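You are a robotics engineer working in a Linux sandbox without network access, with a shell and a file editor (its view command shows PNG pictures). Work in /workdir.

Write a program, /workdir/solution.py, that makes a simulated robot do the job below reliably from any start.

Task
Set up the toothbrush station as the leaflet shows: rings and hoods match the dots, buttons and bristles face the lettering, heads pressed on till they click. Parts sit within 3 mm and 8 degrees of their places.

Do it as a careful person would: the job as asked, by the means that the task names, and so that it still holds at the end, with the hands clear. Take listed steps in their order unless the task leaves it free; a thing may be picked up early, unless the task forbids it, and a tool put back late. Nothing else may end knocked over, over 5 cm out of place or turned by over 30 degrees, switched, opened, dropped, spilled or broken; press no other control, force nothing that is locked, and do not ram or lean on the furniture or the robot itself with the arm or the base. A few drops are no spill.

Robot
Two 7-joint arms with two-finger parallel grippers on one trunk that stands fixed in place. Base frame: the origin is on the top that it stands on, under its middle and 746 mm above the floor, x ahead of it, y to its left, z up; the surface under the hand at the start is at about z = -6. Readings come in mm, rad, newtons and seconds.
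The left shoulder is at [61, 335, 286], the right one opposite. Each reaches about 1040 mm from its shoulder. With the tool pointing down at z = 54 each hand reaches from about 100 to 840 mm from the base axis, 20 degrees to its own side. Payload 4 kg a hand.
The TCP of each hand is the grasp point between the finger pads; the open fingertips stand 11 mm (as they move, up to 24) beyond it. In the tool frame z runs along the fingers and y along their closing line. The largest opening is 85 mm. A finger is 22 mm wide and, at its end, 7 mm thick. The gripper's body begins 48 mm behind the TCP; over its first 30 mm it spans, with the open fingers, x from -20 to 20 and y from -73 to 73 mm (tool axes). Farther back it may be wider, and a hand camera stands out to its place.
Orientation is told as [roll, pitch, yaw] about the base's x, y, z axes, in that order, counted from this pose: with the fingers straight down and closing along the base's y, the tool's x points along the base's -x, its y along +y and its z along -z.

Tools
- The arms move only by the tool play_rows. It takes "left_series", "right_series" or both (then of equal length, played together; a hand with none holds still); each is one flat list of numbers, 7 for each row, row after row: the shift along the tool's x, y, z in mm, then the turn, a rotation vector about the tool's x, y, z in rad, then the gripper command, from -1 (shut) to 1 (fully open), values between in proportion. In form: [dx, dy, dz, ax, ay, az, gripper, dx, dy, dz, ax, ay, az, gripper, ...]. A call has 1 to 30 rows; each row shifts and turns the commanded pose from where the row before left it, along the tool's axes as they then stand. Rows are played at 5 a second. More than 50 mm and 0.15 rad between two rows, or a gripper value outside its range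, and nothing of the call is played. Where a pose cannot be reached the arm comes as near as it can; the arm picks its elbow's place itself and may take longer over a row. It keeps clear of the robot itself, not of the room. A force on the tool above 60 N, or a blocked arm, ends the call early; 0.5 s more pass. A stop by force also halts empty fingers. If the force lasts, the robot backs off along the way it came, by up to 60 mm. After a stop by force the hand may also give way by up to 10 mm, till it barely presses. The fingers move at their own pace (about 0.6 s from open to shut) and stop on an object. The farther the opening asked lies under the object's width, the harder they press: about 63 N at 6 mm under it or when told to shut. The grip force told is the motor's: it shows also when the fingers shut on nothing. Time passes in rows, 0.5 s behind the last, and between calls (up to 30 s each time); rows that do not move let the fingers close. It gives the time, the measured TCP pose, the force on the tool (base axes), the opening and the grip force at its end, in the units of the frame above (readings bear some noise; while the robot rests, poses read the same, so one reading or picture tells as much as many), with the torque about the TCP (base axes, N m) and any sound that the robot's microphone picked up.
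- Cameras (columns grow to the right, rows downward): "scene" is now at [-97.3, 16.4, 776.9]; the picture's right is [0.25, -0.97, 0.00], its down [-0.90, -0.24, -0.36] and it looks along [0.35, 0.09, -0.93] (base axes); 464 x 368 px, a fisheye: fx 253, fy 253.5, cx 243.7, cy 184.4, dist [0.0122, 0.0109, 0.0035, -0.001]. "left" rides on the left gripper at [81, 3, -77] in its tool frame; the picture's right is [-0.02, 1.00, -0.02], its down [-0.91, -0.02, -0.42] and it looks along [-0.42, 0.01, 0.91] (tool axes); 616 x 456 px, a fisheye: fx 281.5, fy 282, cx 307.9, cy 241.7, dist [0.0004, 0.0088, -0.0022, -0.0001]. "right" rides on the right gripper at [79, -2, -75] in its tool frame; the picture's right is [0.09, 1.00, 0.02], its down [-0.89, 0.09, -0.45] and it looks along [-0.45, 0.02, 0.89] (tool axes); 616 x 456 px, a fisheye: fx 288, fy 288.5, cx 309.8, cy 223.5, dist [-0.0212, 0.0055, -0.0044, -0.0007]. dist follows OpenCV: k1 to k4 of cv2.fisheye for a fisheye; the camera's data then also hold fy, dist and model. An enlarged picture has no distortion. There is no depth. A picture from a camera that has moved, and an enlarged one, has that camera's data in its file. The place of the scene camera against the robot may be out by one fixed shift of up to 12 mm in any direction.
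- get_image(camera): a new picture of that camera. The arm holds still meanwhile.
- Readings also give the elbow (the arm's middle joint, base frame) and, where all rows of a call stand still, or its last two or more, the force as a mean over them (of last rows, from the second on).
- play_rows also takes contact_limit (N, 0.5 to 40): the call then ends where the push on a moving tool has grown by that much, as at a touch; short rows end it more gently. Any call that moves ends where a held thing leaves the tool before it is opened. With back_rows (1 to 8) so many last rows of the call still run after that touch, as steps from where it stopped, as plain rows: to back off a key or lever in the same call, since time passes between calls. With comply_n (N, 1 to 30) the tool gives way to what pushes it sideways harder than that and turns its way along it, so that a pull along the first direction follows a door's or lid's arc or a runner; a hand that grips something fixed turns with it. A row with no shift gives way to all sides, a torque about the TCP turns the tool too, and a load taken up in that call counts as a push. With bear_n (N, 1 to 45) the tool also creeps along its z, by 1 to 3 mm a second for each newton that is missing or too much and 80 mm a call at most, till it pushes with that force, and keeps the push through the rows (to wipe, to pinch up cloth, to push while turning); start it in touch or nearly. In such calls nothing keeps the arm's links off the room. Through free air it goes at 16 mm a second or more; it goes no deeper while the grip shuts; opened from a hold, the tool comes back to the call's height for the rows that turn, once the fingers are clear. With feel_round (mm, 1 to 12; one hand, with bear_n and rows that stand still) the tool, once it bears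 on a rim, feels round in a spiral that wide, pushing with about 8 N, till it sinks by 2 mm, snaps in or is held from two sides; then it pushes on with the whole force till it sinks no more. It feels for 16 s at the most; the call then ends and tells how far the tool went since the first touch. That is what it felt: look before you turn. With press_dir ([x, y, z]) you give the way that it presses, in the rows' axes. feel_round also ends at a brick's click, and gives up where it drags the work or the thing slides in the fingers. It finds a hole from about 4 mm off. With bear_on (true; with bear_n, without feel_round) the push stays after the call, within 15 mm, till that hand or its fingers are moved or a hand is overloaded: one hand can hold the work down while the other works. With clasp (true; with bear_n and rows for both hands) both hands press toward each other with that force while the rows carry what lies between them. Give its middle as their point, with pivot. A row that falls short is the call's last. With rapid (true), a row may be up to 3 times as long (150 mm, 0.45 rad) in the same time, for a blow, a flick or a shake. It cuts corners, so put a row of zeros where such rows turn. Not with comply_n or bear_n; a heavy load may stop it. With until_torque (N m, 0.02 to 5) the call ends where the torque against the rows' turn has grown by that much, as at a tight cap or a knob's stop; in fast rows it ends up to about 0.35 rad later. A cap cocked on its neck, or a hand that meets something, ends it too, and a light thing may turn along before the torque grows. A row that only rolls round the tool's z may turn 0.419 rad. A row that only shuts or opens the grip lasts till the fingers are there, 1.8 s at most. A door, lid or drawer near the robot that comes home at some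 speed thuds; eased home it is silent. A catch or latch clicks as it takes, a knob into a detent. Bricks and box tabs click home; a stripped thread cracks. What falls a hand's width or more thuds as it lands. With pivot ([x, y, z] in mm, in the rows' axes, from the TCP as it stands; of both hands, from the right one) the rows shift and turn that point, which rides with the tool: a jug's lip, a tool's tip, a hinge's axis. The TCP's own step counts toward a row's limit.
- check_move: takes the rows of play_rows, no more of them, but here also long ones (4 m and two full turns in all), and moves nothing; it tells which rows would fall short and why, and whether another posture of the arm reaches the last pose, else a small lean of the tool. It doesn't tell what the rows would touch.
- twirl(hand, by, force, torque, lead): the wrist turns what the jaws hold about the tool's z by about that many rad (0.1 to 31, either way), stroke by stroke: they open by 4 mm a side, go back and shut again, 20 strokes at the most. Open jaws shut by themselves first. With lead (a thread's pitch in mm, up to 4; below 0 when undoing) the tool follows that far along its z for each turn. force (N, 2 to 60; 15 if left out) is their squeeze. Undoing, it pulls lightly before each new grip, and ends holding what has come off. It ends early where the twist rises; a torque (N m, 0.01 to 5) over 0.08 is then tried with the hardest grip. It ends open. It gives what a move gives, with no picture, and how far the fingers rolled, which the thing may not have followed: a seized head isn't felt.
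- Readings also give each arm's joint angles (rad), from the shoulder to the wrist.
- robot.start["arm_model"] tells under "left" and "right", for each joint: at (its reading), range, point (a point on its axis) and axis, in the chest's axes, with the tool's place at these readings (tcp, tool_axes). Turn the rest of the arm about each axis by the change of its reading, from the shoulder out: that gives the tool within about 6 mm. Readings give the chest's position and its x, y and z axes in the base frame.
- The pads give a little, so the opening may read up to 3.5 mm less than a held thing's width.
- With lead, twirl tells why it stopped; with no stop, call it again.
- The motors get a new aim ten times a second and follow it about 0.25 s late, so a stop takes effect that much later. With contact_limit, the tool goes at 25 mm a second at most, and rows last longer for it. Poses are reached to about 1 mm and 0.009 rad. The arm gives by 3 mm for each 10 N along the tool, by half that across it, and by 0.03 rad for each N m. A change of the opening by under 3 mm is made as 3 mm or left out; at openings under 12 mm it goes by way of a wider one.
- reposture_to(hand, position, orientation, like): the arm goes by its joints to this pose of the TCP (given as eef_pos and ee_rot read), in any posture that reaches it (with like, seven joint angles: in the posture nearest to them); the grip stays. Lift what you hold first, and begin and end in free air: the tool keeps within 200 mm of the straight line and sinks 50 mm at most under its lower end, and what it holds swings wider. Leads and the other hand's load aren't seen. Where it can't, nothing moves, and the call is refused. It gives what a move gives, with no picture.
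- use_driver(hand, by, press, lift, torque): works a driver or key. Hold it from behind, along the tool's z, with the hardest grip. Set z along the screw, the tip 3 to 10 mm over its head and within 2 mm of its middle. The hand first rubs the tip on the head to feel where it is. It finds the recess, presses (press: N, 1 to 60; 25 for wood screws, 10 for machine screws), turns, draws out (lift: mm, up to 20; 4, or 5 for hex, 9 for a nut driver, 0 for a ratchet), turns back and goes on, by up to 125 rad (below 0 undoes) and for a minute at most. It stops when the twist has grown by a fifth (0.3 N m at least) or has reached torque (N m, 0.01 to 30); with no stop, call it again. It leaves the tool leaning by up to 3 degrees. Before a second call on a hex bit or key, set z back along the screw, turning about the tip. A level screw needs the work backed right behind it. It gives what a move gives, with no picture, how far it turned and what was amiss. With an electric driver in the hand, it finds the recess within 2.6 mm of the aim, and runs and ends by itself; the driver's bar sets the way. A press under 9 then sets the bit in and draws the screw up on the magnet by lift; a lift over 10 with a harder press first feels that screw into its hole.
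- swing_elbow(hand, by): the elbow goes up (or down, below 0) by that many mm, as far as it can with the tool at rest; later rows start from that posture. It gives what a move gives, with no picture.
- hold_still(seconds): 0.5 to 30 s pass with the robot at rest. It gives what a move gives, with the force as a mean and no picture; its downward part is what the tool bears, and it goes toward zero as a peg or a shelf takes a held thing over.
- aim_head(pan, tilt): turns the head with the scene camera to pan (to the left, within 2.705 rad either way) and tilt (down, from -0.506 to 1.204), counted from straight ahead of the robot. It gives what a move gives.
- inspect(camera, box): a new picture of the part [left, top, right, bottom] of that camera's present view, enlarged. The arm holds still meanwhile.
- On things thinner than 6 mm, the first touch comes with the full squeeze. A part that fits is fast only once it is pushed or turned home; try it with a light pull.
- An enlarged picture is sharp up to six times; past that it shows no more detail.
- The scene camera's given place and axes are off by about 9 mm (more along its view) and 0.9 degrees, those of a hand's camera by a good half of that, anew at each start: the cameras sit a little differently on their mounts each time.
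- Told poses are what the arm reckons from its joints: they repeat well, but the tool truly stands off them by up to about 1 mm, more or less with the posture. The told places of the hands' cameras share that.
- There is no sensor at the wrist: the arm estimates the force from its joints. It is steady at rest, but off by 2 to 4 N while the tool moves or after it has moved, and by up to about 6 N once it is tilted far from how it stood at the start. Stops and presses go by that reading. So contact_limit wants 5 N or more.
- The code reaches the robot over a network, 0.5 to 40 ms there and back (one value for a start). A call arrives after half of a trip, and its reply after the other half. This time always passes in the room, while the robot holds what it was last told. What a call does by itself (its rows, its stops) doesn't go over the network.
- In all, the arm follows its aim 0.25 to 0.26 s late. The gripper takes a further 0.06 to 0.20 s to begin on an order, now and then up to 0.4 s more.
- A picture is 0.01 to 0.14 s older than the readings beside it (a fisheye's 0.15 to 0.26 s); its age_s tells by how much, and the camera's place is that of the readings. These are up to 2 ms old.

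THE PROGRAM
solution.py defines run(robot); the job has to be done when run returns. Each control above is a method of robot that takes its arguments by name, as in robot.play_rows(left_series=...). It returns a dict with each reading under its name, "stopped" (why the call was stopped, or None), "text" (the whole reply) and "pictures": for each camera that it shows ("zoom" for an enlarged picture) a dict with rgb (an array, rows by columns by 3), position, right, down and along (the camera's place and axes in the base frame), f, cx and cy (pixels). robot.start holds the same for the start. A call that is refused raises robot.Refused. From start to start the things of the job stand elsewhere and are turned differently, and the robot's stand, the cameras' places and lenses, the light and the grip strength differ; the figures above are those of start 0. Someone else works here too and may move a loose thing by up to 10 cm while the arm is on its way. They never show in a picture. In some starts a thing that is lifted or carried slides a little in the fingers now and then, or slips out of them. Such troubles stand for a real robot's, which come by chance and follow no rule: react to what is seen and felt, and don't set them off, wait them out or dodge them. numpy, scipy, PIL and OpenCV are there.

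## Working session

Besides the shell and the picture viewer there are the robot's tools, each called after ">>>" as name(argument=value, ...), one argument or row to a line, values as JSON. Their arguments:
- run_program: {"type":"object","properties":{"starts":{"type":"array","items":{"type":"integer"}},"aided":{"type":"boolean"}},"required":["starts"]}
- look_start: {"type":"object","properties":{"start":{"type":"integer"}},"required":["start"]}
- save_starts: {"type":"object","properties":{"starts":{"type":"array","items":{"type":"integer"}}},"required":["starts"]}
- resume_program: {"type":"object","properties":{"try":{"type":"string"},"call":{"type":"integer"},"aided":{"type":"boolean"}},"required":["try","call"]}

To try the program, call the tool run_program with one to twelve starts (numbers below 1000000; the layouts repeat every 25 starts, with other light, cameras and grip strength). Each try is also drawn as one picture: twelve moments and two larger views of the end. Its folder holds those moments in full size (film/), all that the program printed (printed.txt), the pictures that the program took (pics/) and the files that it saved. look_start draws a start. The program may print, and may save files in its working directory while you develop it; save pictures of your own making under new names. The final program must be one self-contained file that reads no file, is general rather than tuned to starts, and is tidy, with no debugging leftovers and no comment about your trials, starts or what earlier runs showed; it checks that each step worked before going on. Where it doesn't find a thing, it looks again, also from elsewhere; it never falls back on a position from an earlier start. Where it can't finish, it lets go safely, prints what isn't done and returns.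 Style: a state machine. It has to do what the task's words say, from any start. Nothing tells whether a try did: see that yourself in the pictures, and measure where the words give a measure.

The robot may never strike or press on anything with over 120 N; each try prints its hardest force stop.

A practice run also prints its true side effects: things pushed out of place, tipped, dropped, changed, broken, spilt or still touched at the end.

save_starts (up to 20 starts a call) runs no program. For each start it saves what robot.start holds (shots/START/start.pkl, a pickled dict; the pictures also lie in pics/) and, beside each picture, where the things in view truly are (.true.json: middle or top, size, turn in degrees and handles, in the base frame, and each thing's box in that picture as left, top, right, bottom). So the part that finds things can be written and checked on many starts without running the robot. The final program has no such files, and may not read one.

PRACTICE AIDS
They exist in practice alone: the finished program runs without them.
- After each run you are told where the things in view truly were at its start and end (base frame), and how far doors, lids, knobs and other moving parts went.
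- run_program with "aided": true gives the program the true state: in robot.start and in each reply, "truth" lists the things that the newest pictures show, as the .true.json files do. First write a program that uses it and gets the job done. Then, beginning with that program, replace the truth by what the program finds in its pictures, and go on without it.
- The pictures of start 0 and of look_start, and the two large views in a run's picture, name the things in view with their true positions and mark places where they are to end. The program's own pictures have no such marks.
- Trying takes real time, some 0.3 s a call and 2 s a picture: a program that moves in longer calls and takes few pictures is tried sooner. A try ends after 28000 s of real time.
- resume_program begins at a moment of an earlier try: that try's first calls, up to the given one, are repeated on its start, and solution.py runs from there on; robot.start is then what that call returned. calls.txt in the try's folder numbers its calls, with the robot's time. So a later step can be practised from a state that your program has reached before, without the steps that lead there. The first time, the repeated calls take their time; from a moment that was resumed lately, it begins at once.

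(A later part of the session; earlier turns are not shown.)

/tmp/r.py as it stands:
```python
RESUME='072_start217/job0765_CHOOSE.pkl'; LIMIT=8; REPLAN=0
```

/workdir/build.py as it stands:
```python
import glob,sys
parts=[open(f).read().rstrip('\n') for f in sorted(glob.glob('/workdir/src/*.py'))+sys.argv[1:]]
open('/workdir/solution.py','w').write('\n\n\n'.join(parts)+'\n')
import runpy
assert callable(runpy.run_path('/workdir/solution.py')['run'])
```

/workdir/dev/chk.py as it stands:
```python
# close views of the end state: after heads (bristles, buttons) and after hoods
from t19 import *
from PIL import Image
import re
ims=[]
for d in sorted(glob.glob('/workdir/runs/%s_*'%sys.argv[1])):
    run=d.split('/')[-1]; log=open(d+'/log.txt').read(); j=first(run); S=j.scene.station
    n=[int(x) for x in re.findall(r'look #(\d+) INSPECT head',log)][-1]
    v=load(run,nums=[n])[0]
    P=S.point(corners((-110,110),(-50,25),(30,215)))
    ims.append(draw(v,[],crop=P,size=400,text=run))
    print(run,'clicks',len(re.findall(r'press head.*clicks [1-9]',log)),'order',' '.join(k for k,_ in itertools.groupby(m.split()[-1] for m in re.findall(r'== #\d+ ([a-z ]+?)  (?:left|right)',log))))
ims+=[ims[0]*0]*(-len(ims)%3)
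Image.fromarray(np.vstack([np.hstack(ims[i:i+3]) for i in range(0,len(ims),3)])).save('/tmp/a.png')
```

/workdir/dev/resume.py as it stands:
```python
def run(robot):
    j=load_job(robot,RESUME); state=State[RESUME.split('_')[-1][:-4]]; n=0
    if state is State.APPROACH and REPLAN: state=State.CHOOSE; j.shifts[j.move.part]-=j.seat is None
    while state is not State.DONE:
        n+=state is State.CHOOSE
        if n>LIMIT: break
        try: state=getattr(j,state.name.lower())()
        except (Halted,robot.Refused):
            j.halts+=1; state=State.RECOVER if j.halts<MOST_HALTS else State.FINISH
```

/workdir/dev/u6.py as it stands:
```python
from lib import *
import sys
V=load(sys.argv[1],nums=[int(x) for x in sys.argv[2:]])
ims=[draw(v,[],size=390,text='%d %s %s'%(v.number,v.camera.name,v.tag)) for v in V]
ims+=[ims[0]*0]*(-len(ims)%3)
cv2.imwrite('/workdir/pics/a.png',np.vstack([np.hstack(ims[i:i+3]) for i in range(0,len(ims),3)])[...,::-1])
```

```bash
cd /workdir && awk '/== #730/,/== #9/' runs/082_start331/log.txt | grep -E "^==|^ \*|^!!|contact_limit" | cut -c1-210 | head -50; cd dev; python chk.py 082_start325 2>/dev/null; grep -E "^==|^!!" ../runs/082_start325/log.txt | cut -c1-120 | head -20; grep -n "= tray" ../runs/082_start325/log.txt;  awk '/== #749/,/== #782/' ../runs/082_start331/log.txt | grep look
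```

```text
== #730 head DETOUR !! right cost 39.8 tilt 0.24 0.22 w 11.2 25 grasp [ -1.59 -21.69  21.58] (373.2 -278.6 7.5 | -32.4° lean 92.1°) cpu 22.7
 * track head True [ 0.04 -0.77 -0.05] -0.2° [0.92 0.89] 
 * track head True [ 0.07  0.09 -0.08] -0.0° [0.83 0.87] 
   #736 1126.9 play 5 {'contact_limit': 8} r [384.8, -259.3, 27.7] [0.0, -0.241, 1.005] F [0.0, 1.9, 0.3] Tz -0.02 o 24.8 0.0 q [-0.1, 0.6, -0.2, 2.4, -1.2, 0.1, -1.0]   
 * aim head foot [ 0.3  -0.1  -0.53] rot [ 0.07  1.43 -0.34] [0.86 0.8 ]  goal [0. 0. 0.]
   #746 1142.4 play 11 {'contact_limit': 8} r [478.1, -448.1, 27.7] [-0.077, -0.23, -2.077] F [-0.4, 0.8, 1.8] Tz -0.13 o 12.2 58.6 q [-0.3, 0.8, -0.2, 1.7, 0.4, 0.8, 0.8] stopped in row 11 (right hand): the fo
 * insert head [0.18 0.97 0.18] RELEASE clicks 0
 * track head True [-0.39  1.23  0.03] -0.4° [0.91 0.89] 
== #749 head DETOUR !! right cost 21.6 tilt 0.84 0.80 w 10.9 25 grasp [ -0.   -21.44  68.2 ] (488.0 -427.0 7.7 | 149.6° lean 94.2°) cpu 20.3
 * track head True [0.86 0.87 0.05] -0.0° [0.9  0.85] 
 * track head True [-0.03 -0.04  0.07] 0.0° [0.83 0.93] 
   #755 1176.1 play 5 {'contact_limit': 8} r [453.3, -485.3, 24.0] [-0.002, -0.841, 1.04] F [-0.9, -0.2, 1.3] Tz 0.21 o 23.5 0.0 q [-0.8, 1.0, 0.1, 1.8, -1.0, 1.1, -0.3]   
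 * aim head foot [ 7.59 -1.93  3.5 ] rot [0.85 6.7  1.13] [0.88 0.81]  goal [0. 0. 0.]
   #764 1191.2 play 11 {'contact_limit': 8} r [460.8, -476.7, 69.2] [0.044, 0.686, -2.063] F [-1.1, -1.0, 0.2] Tz 0.1 o 11.2 58.2 q [-1.2, 0.9, -0.6, 1.9, -0.4, 0.7, 2.2] stopped in row 11 (right hand): the for
 * insert head [0.26 0.21 2.53] RELEASE clicks 0
 * track head False [0. 0. 0.] 0.0° [0.09 0.01] 
!! verify -> SEARCH #767 head ['head']
!! found head (451.4 -458.2 7.7 | 145.8° lean 94.2°)  
== #782 head DETOUR !! right cost 21.8 tilt 0.84 0.80 w 10.9 25 grasp [ -0.   -21.55  68.18] (451.4 -458.2 7.7 | 145.8° lean 94.2°) cpu 20.7
 * track head True [0.77 0.61 0.04] 0.1° [0.88 0.86] 
 * track head True [-0.09 -0.13  0.17] -0.0° [0.85 0.87] 
   #788 1249.5 play 5 {'contact_limit': 8} r [412.3, -515.3, 24.8] [0.0, -0.847, 0.974] F [-0.2, -0.8, 0.8] Tz 0.26 o 24.8 0.0 q [-1.1, 1.0, -0.1, 1.9, -0.9, 0.9, -0.4]   
 * aim head foot [ 7.   -2.45  3.4 ] rot [0.86 6.71 1.47] [0.88 0.81]  goal [0. 0. 0.]
   #797 1264.6 play 11 {'contact_limit': 8} r [461.7, -476.9, 70.1] [0.04, 0.684, -2.06] F [-0.7, 1.2, 1.4] Tz 0.0 o 11.2 58.7 q [-1.3, 1.0, -0.8, 1.9, 0.0, 0.6, 1.8] stopped in row 11 (right hand): the force o
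 * insert head [1.01 0.39 2.43] RELEASE clicks 0
 * track head False [0. 0. 0.] 0.0° [0.06 0.  ] 
!! verify -> SEARCH #800 head ['head']
!! found head (449.8 -460.9 7.7 | 138.6° lean 94.2°)  
== #815 head DETOUR !! right cost 21.8 tilt 0.84 0.80 w 10.9 25 grasp [ -0.   -21.55  68.18] (449.8 -460.9 7.7 | 138.6° lean 94.2°) cpu 19.1
 * track head True [0.55 0.32 0.02] 0.2° [0.9  0.86] 
 * track head True [-0.09 -0.08  0.15] 0.0° [0.84 0.87] 
   #821 1322.6 play 5 {'contact_limit': 8} r [403.8, -514.0, 24.2] [0.0, -0.848, 0.85] F [-2.3, 0.4, -0.4] Tz 0.13 o 24.8 0.0 q [-1.2, 0.9, -0.1, 2.0, -1.0, 0.9, -0.3]   
 * aim head foot [ 5.61 -2.71  6.02] rot [0.97 6.82 1.53] [0.83 0.85]  goal [0. 0. 0.]
   #831 1338.5 play 10 {'contact_limit': 8} r [460.8, -478.9, 71.2] [0.038, 0.675, -2.063] F [-0.4, 0.5, 0.8] Tz 0.24 o 11.2 59.1 q [-1.3, 1.0, -0.8, 1.9, -0.0, 0.6, 1.8] stopped in row 10 (right hand): the for
 * insert head [ 0.09 -1.65 -0.05] RELEASE clicks 0
 * track head False [0. 0. 0.] 0.0° [0.12 0.  ] 
!! verify -> SEARCH #834 head ['head']
!! found head (447.6 -465.4 8.0 | -122.5° lean 92.2°)  
== #849 head DETOUR !! right cost 24.6 tilt 0.81 0.80 w 14.7 29 grasp [18.76 -4.37 68.69] (447.6 -465.4 8.0 | -122.5° lean 92.2°) cpu 20.2
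 * track head True [0.18 0.11 0.01] -0.1° [0.94 0.92] 
 * track head True [-0.08 -0.13  0.02] -0.5° [0.84 0.9 ] 
   #855 1396.9 play 5 {'contact_limit': 8} r [414.1, -526.1, 24.3] [0.004, -0.811, 1.003] F [0.7, 0.1, 2.0] Tz 0.37 o 28.9 0.4 q [-1.1, 1.0, -0.1, 1.8, -0.8, 1.0, -0.4]   
 * aim head foot [ 1.07 -0.83  8.36] rot [0.29 5.01 0.01] [0.75 0.79]  goal [0. 0. 0.]
   #864 1411.9 play 9 {'contact_limit': 8} r [458.8, -475.2, 70.1] [0.005, 0.714, -2.093] F [1.6, 0.1, 2.1] Tz 0.46 o 15.0 55.1 q [-1.4, 1.0, -0.9, 1.9, 0.0, 0.6, 1.8] stopped in row 9 (right hand): the force o
 * insert head [ 0.48  0.82 -5.03] RELEASE clicks 0
 * track head True [-3.41 -1.18  0.  ] 0.4° [0.7  0.91] 
== #867 head  right cost 9.6 tilt 0.00 0.00 w 10.9 25 grasp [-0.   0.  73.1] (468.2 -462.1 -0.5 | -119.6° lean 0.1°) cpu 0.1
 * track head True [ 2.1  -3.84  0.02] -3.5° [0.87 0.88] 
 * track head True [ 0.03 -0.12  0.07] 0.4° [0.91 0.93] 
   #875 1428.7 play 7 {'contact_limit': 8} r [470.6, -466.2, 72.8] [-0.002, 0.0, 2.585] F [0.0, 0.1, 0.8] Tz 0.06 o 25.2 0.0 q [-0.3, 0.6, 0.0, 1.9, -0.0, 0.7, -0.2]   
== #144 timer  right cost 7.8 tilt 0.00 0.00 w 24.7 39 grasp [ 0.    0.   79.84] (436.0 10.1 -4.6 | 0.0° lean 0.0°) cpu 
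!! choose -> SEARCH #172 None ['tray']
!! found tray (297.8 132.5 9.4 | -3.0° lean 87.8°)  
!! choose -> SEARCH #204 None ['tray']
!! found tray (308.3 165.8 12.1 | -3.1° lean 92.2°)  
!! choose -> SEARCH #234 None ['tray']
!! found tray (312.5 165.7 15.0 | -3.1° lean 92.2°)  
== #264 tray DETOUR !! left cost 58.7 tilt 0.44 0.50 w 42.2 60 grasp [56.63 15.94 13.59] (312.5 165.7 15.0 | -3.1° lean 
!! approach -> SEARCH #270 tray ['tray']
!! missing tray None []
!! search -> SURVEY #314 tray []
!! found tray (19.4 -138.1 -9.3 | 103.7° lean 8.2°)  
== #425 tray DETOUR !! left cost 27.3 tilt 0.34 0.20 w 34.1 55 grasp [ 0.    2.19 49.2 ] (19.4 -138.1 -9.3 | 103.7° lean
== #446 tray  right cost 7.9 tilt 0.01 0.00 w 32.5 47 grasp [ 0.    0.   49.42] (150.3 78.3 -5.2 | -149.8° lean 0.3°) cp
== #474 beaker  left cost 8.9 tilt 0.00 0.00 w 55.1 69 grasp [ 0.  0. 77.] (362.6 268.9 -4.6 | 0.0° lean 0.0°) cpu 1.0
== #495 beaker  left cost 8.3 tilt 0.00 0.00 w 55.1 69 grasp [ 0.  0. 77.] (389.2 495.2 -4.7 | 0.0° lean 0.0°) cpu 0.5
== #550 handle TWIST left cost 14.6 tilt 0.80 0.80 w 29.0 43 grasp [ -9.08  -0.   131.29] (208.3 358.1 1.7 | -159.6° lea
== #604 handle WRENCH !! left cost 15.8 tilt 0.80 0.80 w 29.0 36 grasp [ -9.08  -0.   131.29] (208.4 358.0 1.6 | 176.1° 
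== #651 handle TWIST left cost 24.3 tilt 0.65 0.65 w 27.6 42 grasp [ -7.73   0.   142.92] (195.8 301.8 1.6 | -134.4° lea
== #705 handle TWIST left cost 12.6 tilt 0.50 0.50 w 29.8 44 grasp [ -6.04  -0.   119.12] (170.4 189.7 1.5 | 46.4° lean 
215: = tray (252.3 24.7 -5.6 | 85.9° lean 7.7°)  
   look #751 APPROACH head
   look #753 APPROACH head
   look #761 AIM head
   look #762 AIM head
   look #767 VERIFY head
   look #771 SEARCH head
   look #774 SEARCH head
   look #778 SEARCH head
   look #782 SEARCH head
```

```bash
cd /workdir/dev && python u6.py 082_start331 753 761 762 767 800 834; awk '/== #749/,/!! verify/' ../runs/082_start331/log.txt | grep -v "look\|err" | tail -22 | cut -c1-330; sed -n 1,60p ../src/i_plan.py; sed -n 125,200p ../src/h_arm.py
```

```text
 * track head True [-0.03 -0.04  0.07] 0.0° [0.83 0.93] 
>> GRASP #753
   #754 1174.6 play 1  r [453.5, -485.1, 46.0] [-0.002, -0.839, 1.042] F [-0.1, -0.9, 1.4] Tz 0.21 o 23.5 0.1 q [-0.8, 0.9, 0.1, 1.9, -1.0, 1.1, -0.4]   
   #755 1176.1 play 5 {'contact_limit': 8} r [453.3, -485.3, 24.0] [-0.002, -0.841, 1.04] F [-0.9, -0.2, 1.3] Tz 0.21 o 23.5 0.0 q [-0.8, 1.0, 0.1, 1.8, -1.0, 1.1, -0.3]   
   #756 1177.2 play 1  r [453.1, -485.3, 24.2] [-0.002, -0.841, 1.04] F [-0.6, 0.3, 1.5] Tz 0.21 o 11.2 58.9 q [-0.8, 1.0, 0.1, 1.8, -1.0, 1.1, -0.3]   
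>> LIFT #756
   #757 1178.6 play 4  r [453.4, -484.8, 54.5] [-0.002, -0.84, 1.042] F [-0.9, 0.7, -0.5] Tz 0.05 o 11.2 58.7 q [-0.8, 0.9, 0.1, 1.9, -1.0, 1.1, -0.4]   
>> CARRY #757
   #759 1185.8 play 30  r [460.5, -475.6, 111.7] [-0.005, 0.803, -2.099] F [0.1, 0.1, -0.3] Tz 0.21 o 11.2 58.5 q [-1.3, 0.9, -0.6, 1.8, -0.4, 0.8, 2.2]   
>> AIM #759
   #760 1187.0 play 3  r [460.7, -476.1, 109.4] [-0.005, 0.801, -2.101] F [-0.2, -0.5, 0.2] Tz 0.28 o 11.2 58.8 q [-1.3, 0.9, -0.6, 1.8, -0.4, 0.8, 2.2]   
 * aim head foot [ 7.59 -1.93  3.5 ] rot [0.85 6.7  1.13] [0.88 0.81]  goal [0. 0. 0.]
>> INSERT #762
   #763 1188.5 play 3  r [461.1, -476.7, 110.0] [0.04, 0.682, -2.066] F [-0.8, -0.1, 0.3] Tz -0.05 o 11.2 59.5 q [-1.2, 0.8, -0.6, 1.9, -0.4, 0.7, 2.1]   
   #764 1191.2 play 11 {'contact_limit': 8} r [460.8, -476.7, 69.2] [0.044, 0.686, -2.063] F [-1.1, -1.0, 0.2] Tz 0.1 o 11.2 58.2 q [-1.2, 0.9, -0.6, 1.9, -0.4, 0.7, 2.2] stopped in row 11 (right hand): the force on the tool changed by as much as was asked; the commanded pose now lies on the row's line, as far along as the tool 
 * insert head [0.26 0.21 2.53] RELEASE clicks 0
>> RELEASE #764
   #765 1192.3 play 1  r [461.0, -476.2, 69.3] [0.033, 0.682, -2.068] F [-1.5, -0.5, 0.2] Tz 0.25 o 27.9 0.1 q [-1.2, 0.9, -0.6, 1.9, -0.4, 0.7, 2.2]   
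   #766 1193.8 play 5  r [460.7, -476.0, 110.4] [0.035, 0.682, -2.07] F [-0.1, -0.2, 0.6] Tz 0.1 o 27.9 0.0 q [-1.2, 0.8, -0.6, 1.9, -0.4, 0.8, 2.1]   
>> VERIFY #766
 * track head False [0. 0. 0.] 0.0° [0.09 0.01] 
!! verify -> SEARCH #767 head ['head']
# ---------------------------------------------------------------- choosing a grasp

TILTS = (0.0, -0.25, 0.25, -0.5, 0.5, -0.65, 0.65, -0.8, 0.8, -2.35, 2.35)
SPARE_TILTS = tuple(side * tilt for tilt in (1.05, 1.3, QUARTER, 1.85, 2.1, 2.6, 2.9) for side in (-1, 1)) + (np.pi,)
# What is tried on the grasps, row after row, where a part is hard to get at (offsets, cants, pitches, skews).
VARIATIONS = (((-6, 6), [0], [0], [0]),
              ([0], (-0.2, 0.2, -0.35, 0.35), [0], [0]),
              ((-7, -2, 2, 7), [0], (-0.12, 0.12), [0]),
              ((-5, 5), [0], [0], (-0.3, 0.3, -0.6, 0.6)),
              ((-7, 7), (-0.15, 0.15, -0.3, 0.3), (0, 0.12), [0]),
              ((-5, 0, 5), (-0.25, 0.25), (-0.12, 0, 0.12), (-0.4, 0.4)))
ROOM_TO_LEAN = 170  # how near to a wall the wrist may lean

# The tool's azimuth in a part's frame (None: whichever is level), the width between the pads, the point between them.
# roll turns the grip about the part's x.
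Grip = collections.namedtuple("Grip", "azimuth width point cost roll", defaults=[0])
GRIPS = {
    "timer": [Grip(0, 24, (0, 0, 65), 0)],
    "beaker": [Grip(0, 53.5, (0, 0, 66), 0)],
    "ring": [Grip(0, 21.4, (0, 0, 4.4), 0)],
    "tray": [Grip(0, 31.6, (x, 0, 36), abs(x) / 10) for x in (0, -30, 30)],
    "hood": [Grip(0, 22.5, (0, 0, 17), 0), Grip(QUARTER, 19.3, (0, 0, 17), 0)],
    "handle": [Grip(quarters * QUARTER, (29, 26)[quarters % 2] - narrowing, (0, 0, z), cost + (1.5, 0)[quarters % 2])
               for z, narrowing, cost in ((105, 0, 0), (119, 0.8, 1.5), (129, 2.2, 3)) for quarters in range(4)],
    "head": [Grip(side * QUARTER, 11.5, (0, 0, 63), 0) for side in (-1, 1)],
}
# Grips that do for setting a part down elsewhere, though not for seating it.
SPARE_GRIPS = {
    "timer": [Grip(0, 24, (0, 0, 7), 1)] + [Grip(azimuth, 72, (0, 0, 36), 4, QUARTER) for azimuth in (0, np.pi)],
    "ring": [Grip(azimuth, 8.8, (0, 0, 4.4), 2, QUARTER) for azimuth in (0, np.pi)],
    "hood": [Grip(azimuth, 29, (0, 0, 14.5), 2, QUARTER) for azimuth in (0, np.pi)]
            + [Grip(azimuth, 29.5, (0, 0, 20), 5) for azimuth in (-0.7, 0.7)],
    "beaker": [Grip(0, 48, (0, 0, 16), 1)],
    "tray": [Grip(azimuth, width, (47, 0, 17), 1, roll) for azimuth in (0, np.pi) for width, roll in ((31, 0), (34, QUARTER))],
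    "handle": [Grip(quarters * QUARTER, (29, 26)[quarters % 2], (0, 0, z), 2) for z in (25, 65) for quarters in range(4)],
    "head": [Grip(azimuth, 15.5, (0, -4.6, 63), 3) for azimuth in (0, np.pi)]
            + [Grip(None, 11.8, (0, 0, 27), 6), Grip(None, 16, (0, 0, 9), 9)]
            + [Grip(azimuth, 77.3, (0, 0, 38.6), 12, QUARTER) for azimuth in (0, np.pi)],
}

# pose is the tool's in the part's frame.
Grasp = collections.namedtuple("Grasp", "cost pose width spare")
# spin turns the part's frame into the one that the grasp is counted from.
Hold = collections.namedtuple("Hold", "cost spin opening")
NO_HOLD = Hold(np.inf, None, None)


class Move(collections.namedtuple("Move", "cost arm part spin grasp goal width opening brace", defaults=[None])):
    """How a part gets to a goal pose. grasp is the tool's pose in the part's frame, turned by spin.

    brace is a Move by which the other hand holds something still meanwhile."""

    @property
    def pick(self):
        return self.part.pose @ self.spin @ self.grasp

    @property
    def clearance(self):
        """How far above the pick the open fingers are clear of the part."""
        return self.part.top + 8 - lowest_point(self.pick, self.opening)
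        self.aim = goal if arrived else self.pose
        return arrived

    def move(self, *poses, speed=240.0, turn_speed=0.73, settle=0):
        if not self.play(self.rows(poses, speed, turn_speed) + [np.zeros(6)] * settle, poses[-1]):
            raise Halted(self.text)

    def back_off(self):
        """Takes the hand away from the mast or the arm's own column, and brings the elbow up again."""
        away = min(((self.aim[:3, 3] - post) * (1, 1, 0) for post in (self.shoulder, X * -40)), key=norm)
        goal = shift(20 * (unit(away) + Z)) @ self.aim
        self.play(self.rows([goal], 150, 0.3), goal)
        self.raise_elbow()

    def raise_elbow(self):
        with contextlib.suppress(self.robot.Refused):
            self.read(self.robot.swing_elbow(hand=self.name, by=200))

    def feel(self, pose):
        """Goes straight down toward a pose. Returns whether it was stopped on the way, as by a touch."""
        if self.play(self.rows([pose], 25, 0.3), pose, contact_limit=8):
            return False
        self.aim = at_height(pose, self.pose[2, 3])
        return True

    def bear(self, force):
        """Goes down till the tool presses with about that force."""
        for _ in range(3):
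            if self.force[2] < force - 6:
                self.move(shift(Z * -GIVE * (force - self.force[2])) @ self.aim, speed=15)

    def ease(self):
        """Takes the pressure off the tool."""
        self.move(at_height(self.aim, self.pose[2, 3]), speed=30)

    def grip(self, opening):
        self.asked = opening
        self.play([np.zeros(6)], self.aim)

    def swing(self, pose, posture=None, splits=3):
        """Goes to a pose by the joints, which brings the elbow up. A way that is refused is halved."""
        posture = self.posture(pose, strict=False) if posture is None else posture
        angles = Rotation.from_matrix(pose[:3, :3] @ TOLD_ZERO).as_euler("xyz")
        try:
            reply = self.robot.reposture_to(hand=self.name, position=(pose[:3, 3] - self.camera.bias).tolist(),
                                            orientation=angles.tolist(), like=(posture * self.senses).tolist())
        except self.robot.Refused:
            if not splits:
                raise
            halfway = (self.joints + posture) / 2
            self.swing(at_height(self.reached(halfway), (self.aim + pose)[2, 3] / 2), halfway, splits - 1)
            self.swing(pose, posture, splits - 1)
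        else:
            self.read(reply)
            self.aim = self.pose if reply["stopped"] else pose
            if reply["stopped"]:
                raise Halted(self.text)

    def manages(self, poses):
        """Whether rows would get the tool through these poses."""
        rows = self.rows(poses[::-(len(poses) // 30 + 1)][::-1], 1e4, 20)
        return not rows or "fall short" not in self.robot.check_move(**self.series(rows))["text"]

    def follow(self, poses, loaded=False):
        """Goes along a way. Where the upper arm stands upright, rows let the elbow wander: an empty hand swings then."""
        postures = np.array([self.posture(pose, strict=False) for pose in (self.aim, *poses)])
        wanders = (np.abs(self.joints - postures[0]).max() > 0.4
                   or (postures[:, 1].min() < 0.15 and np.ptp(postures[:, 0]) > 0.1))
        if not self.manages(poses) if loaded else wanders:
            height = max(TRAVEL_Z, *(pose[2, 3] for pose in poses))
            self.move(at_height(poses[0], height))
            with contextlib.suppress(self.robot.Refused):
                self.swing(at_height(poses[-1], height))
            poses = [*(at_height(pose, height) for pose in self.arc(poses[-1])), poses[-1]]
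        self.move(*poses, settle=2)
```

View /workdir/pics/a.png

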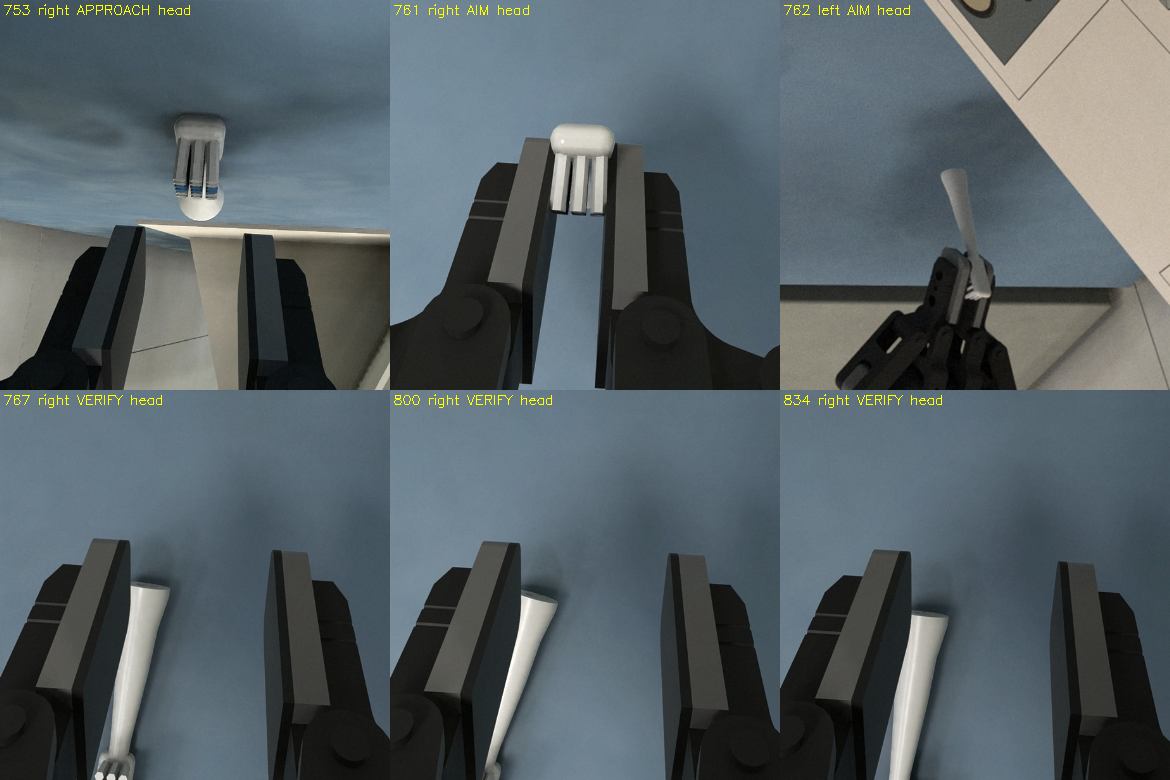

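```bash
cd /workdir; cat res.sh; ls runs/082_start331/job07[4-6]*; ./res.sh 082_start331 749 1; tail -25 solution.py
```

```text
#!/bin/bash
# res.sh RUN CALL [number of CHOOSE states to run]
cd /workdir; f=$(ls runs/$1/job$(printf %04d $2)_*.pkl | head -1); echo "RESUME='${f#runs/}'; LIMIT=${3:-999}; REPLAN=${4:-0}" > /tmp/r.py; cat /tmp/r.py
python build.py /tmp/r.py dev/resume.py dev/hook.py; rm -f log.txt
runs/082_start331/job0744_INSERT.pkl
runs/082_start331/job0749_APPROACH.pkl
runs/082_start331/job0762_INSERT.pkl
RESUME='082_start331/job0749_APPROACH.pkl'; LIMIT=1; REPLAN=0
    try: run2(robot)
    except Exception:
        import traceback; print(traceback.format_exc()[-300:]); log(traceback.format_exc())
    log('wall',time.time()-t0,'cpu',time.process_time())
def fix_old(j):
    if j.scene and not hasattr(j,'workers'):
        j.workers=j.arms; s=j.scene; s.walls=[]
        c=s.top.centre if hasattr(s,'top') else None
        y=yaw_of(s.station.pose)
        s.lay_top(s.station.pose@shift(Y*60) if c is None else standing((*c,s.table),y+wrap(heading(s.top.axes[:,0])-y,QUARTER)))
        for a in j.arms: a.walls=s.walls
def load_job(robot,path):
    j=_U(open('/workdir/runs/'+path,'rb')).load(); j.robot=robot; fix_old(j)
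    for a in j.arms: a.robot=robot; a.read(robot.start); a.aim=a.pose if norm((a.aim-a.pose)[:3,3])>14 else a.aim
    _N[0]=int(path.split('job')[-1][:4])
    return j
_play=Arm.play
def _pl(self,rows,goal,**o):
    r=_play(self,rows,goal,**o)
    if norm(np.array(rows).ravel())>0: log('     err',self.name[0],self.tag.replace(' ','_'),len(rows),'feel' if o else 'move',int(r),*np.round((self.pose-goal)[:3,3],1),*np.round(rotvec(self.pose@inverse(goal))*1000))
    return r
Arm.play=_pl
_AG=[0]; _ag=agreement
def agreement(th,*a,**k):
    r=_ag(th,*a,**k); _AG[0]=th.ag=np.array(r); return r
```

```bash
cd /workdir && python build.py && rm -f log.txt && python -m py_compile solution.py && wc -l solution.py && grep -n -E "open\(|pickle|truth|RESUME|log\(" solution.py | head; cp solution.py dev/final_083.py; tail -4 solution.py; free -m | head -2
```

```text
2615 solution.py
326:    return np.log(np.asarray(rgb, np.float32) + 6) @ np.float32([(1, 0, 1 / 3), (-1, -1, 1 / 3), (0, 1, 1 / 3)])
667:        likelihood = 0.25 * np.log(support).sum(-1) - 0.5 * (errors ** 2).sum(-1)


def run(robot):
    Job(robot).run()
               total        used        free      shared  buff/cache   available
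Mem:            3983         410        3448          13         387        3573
```

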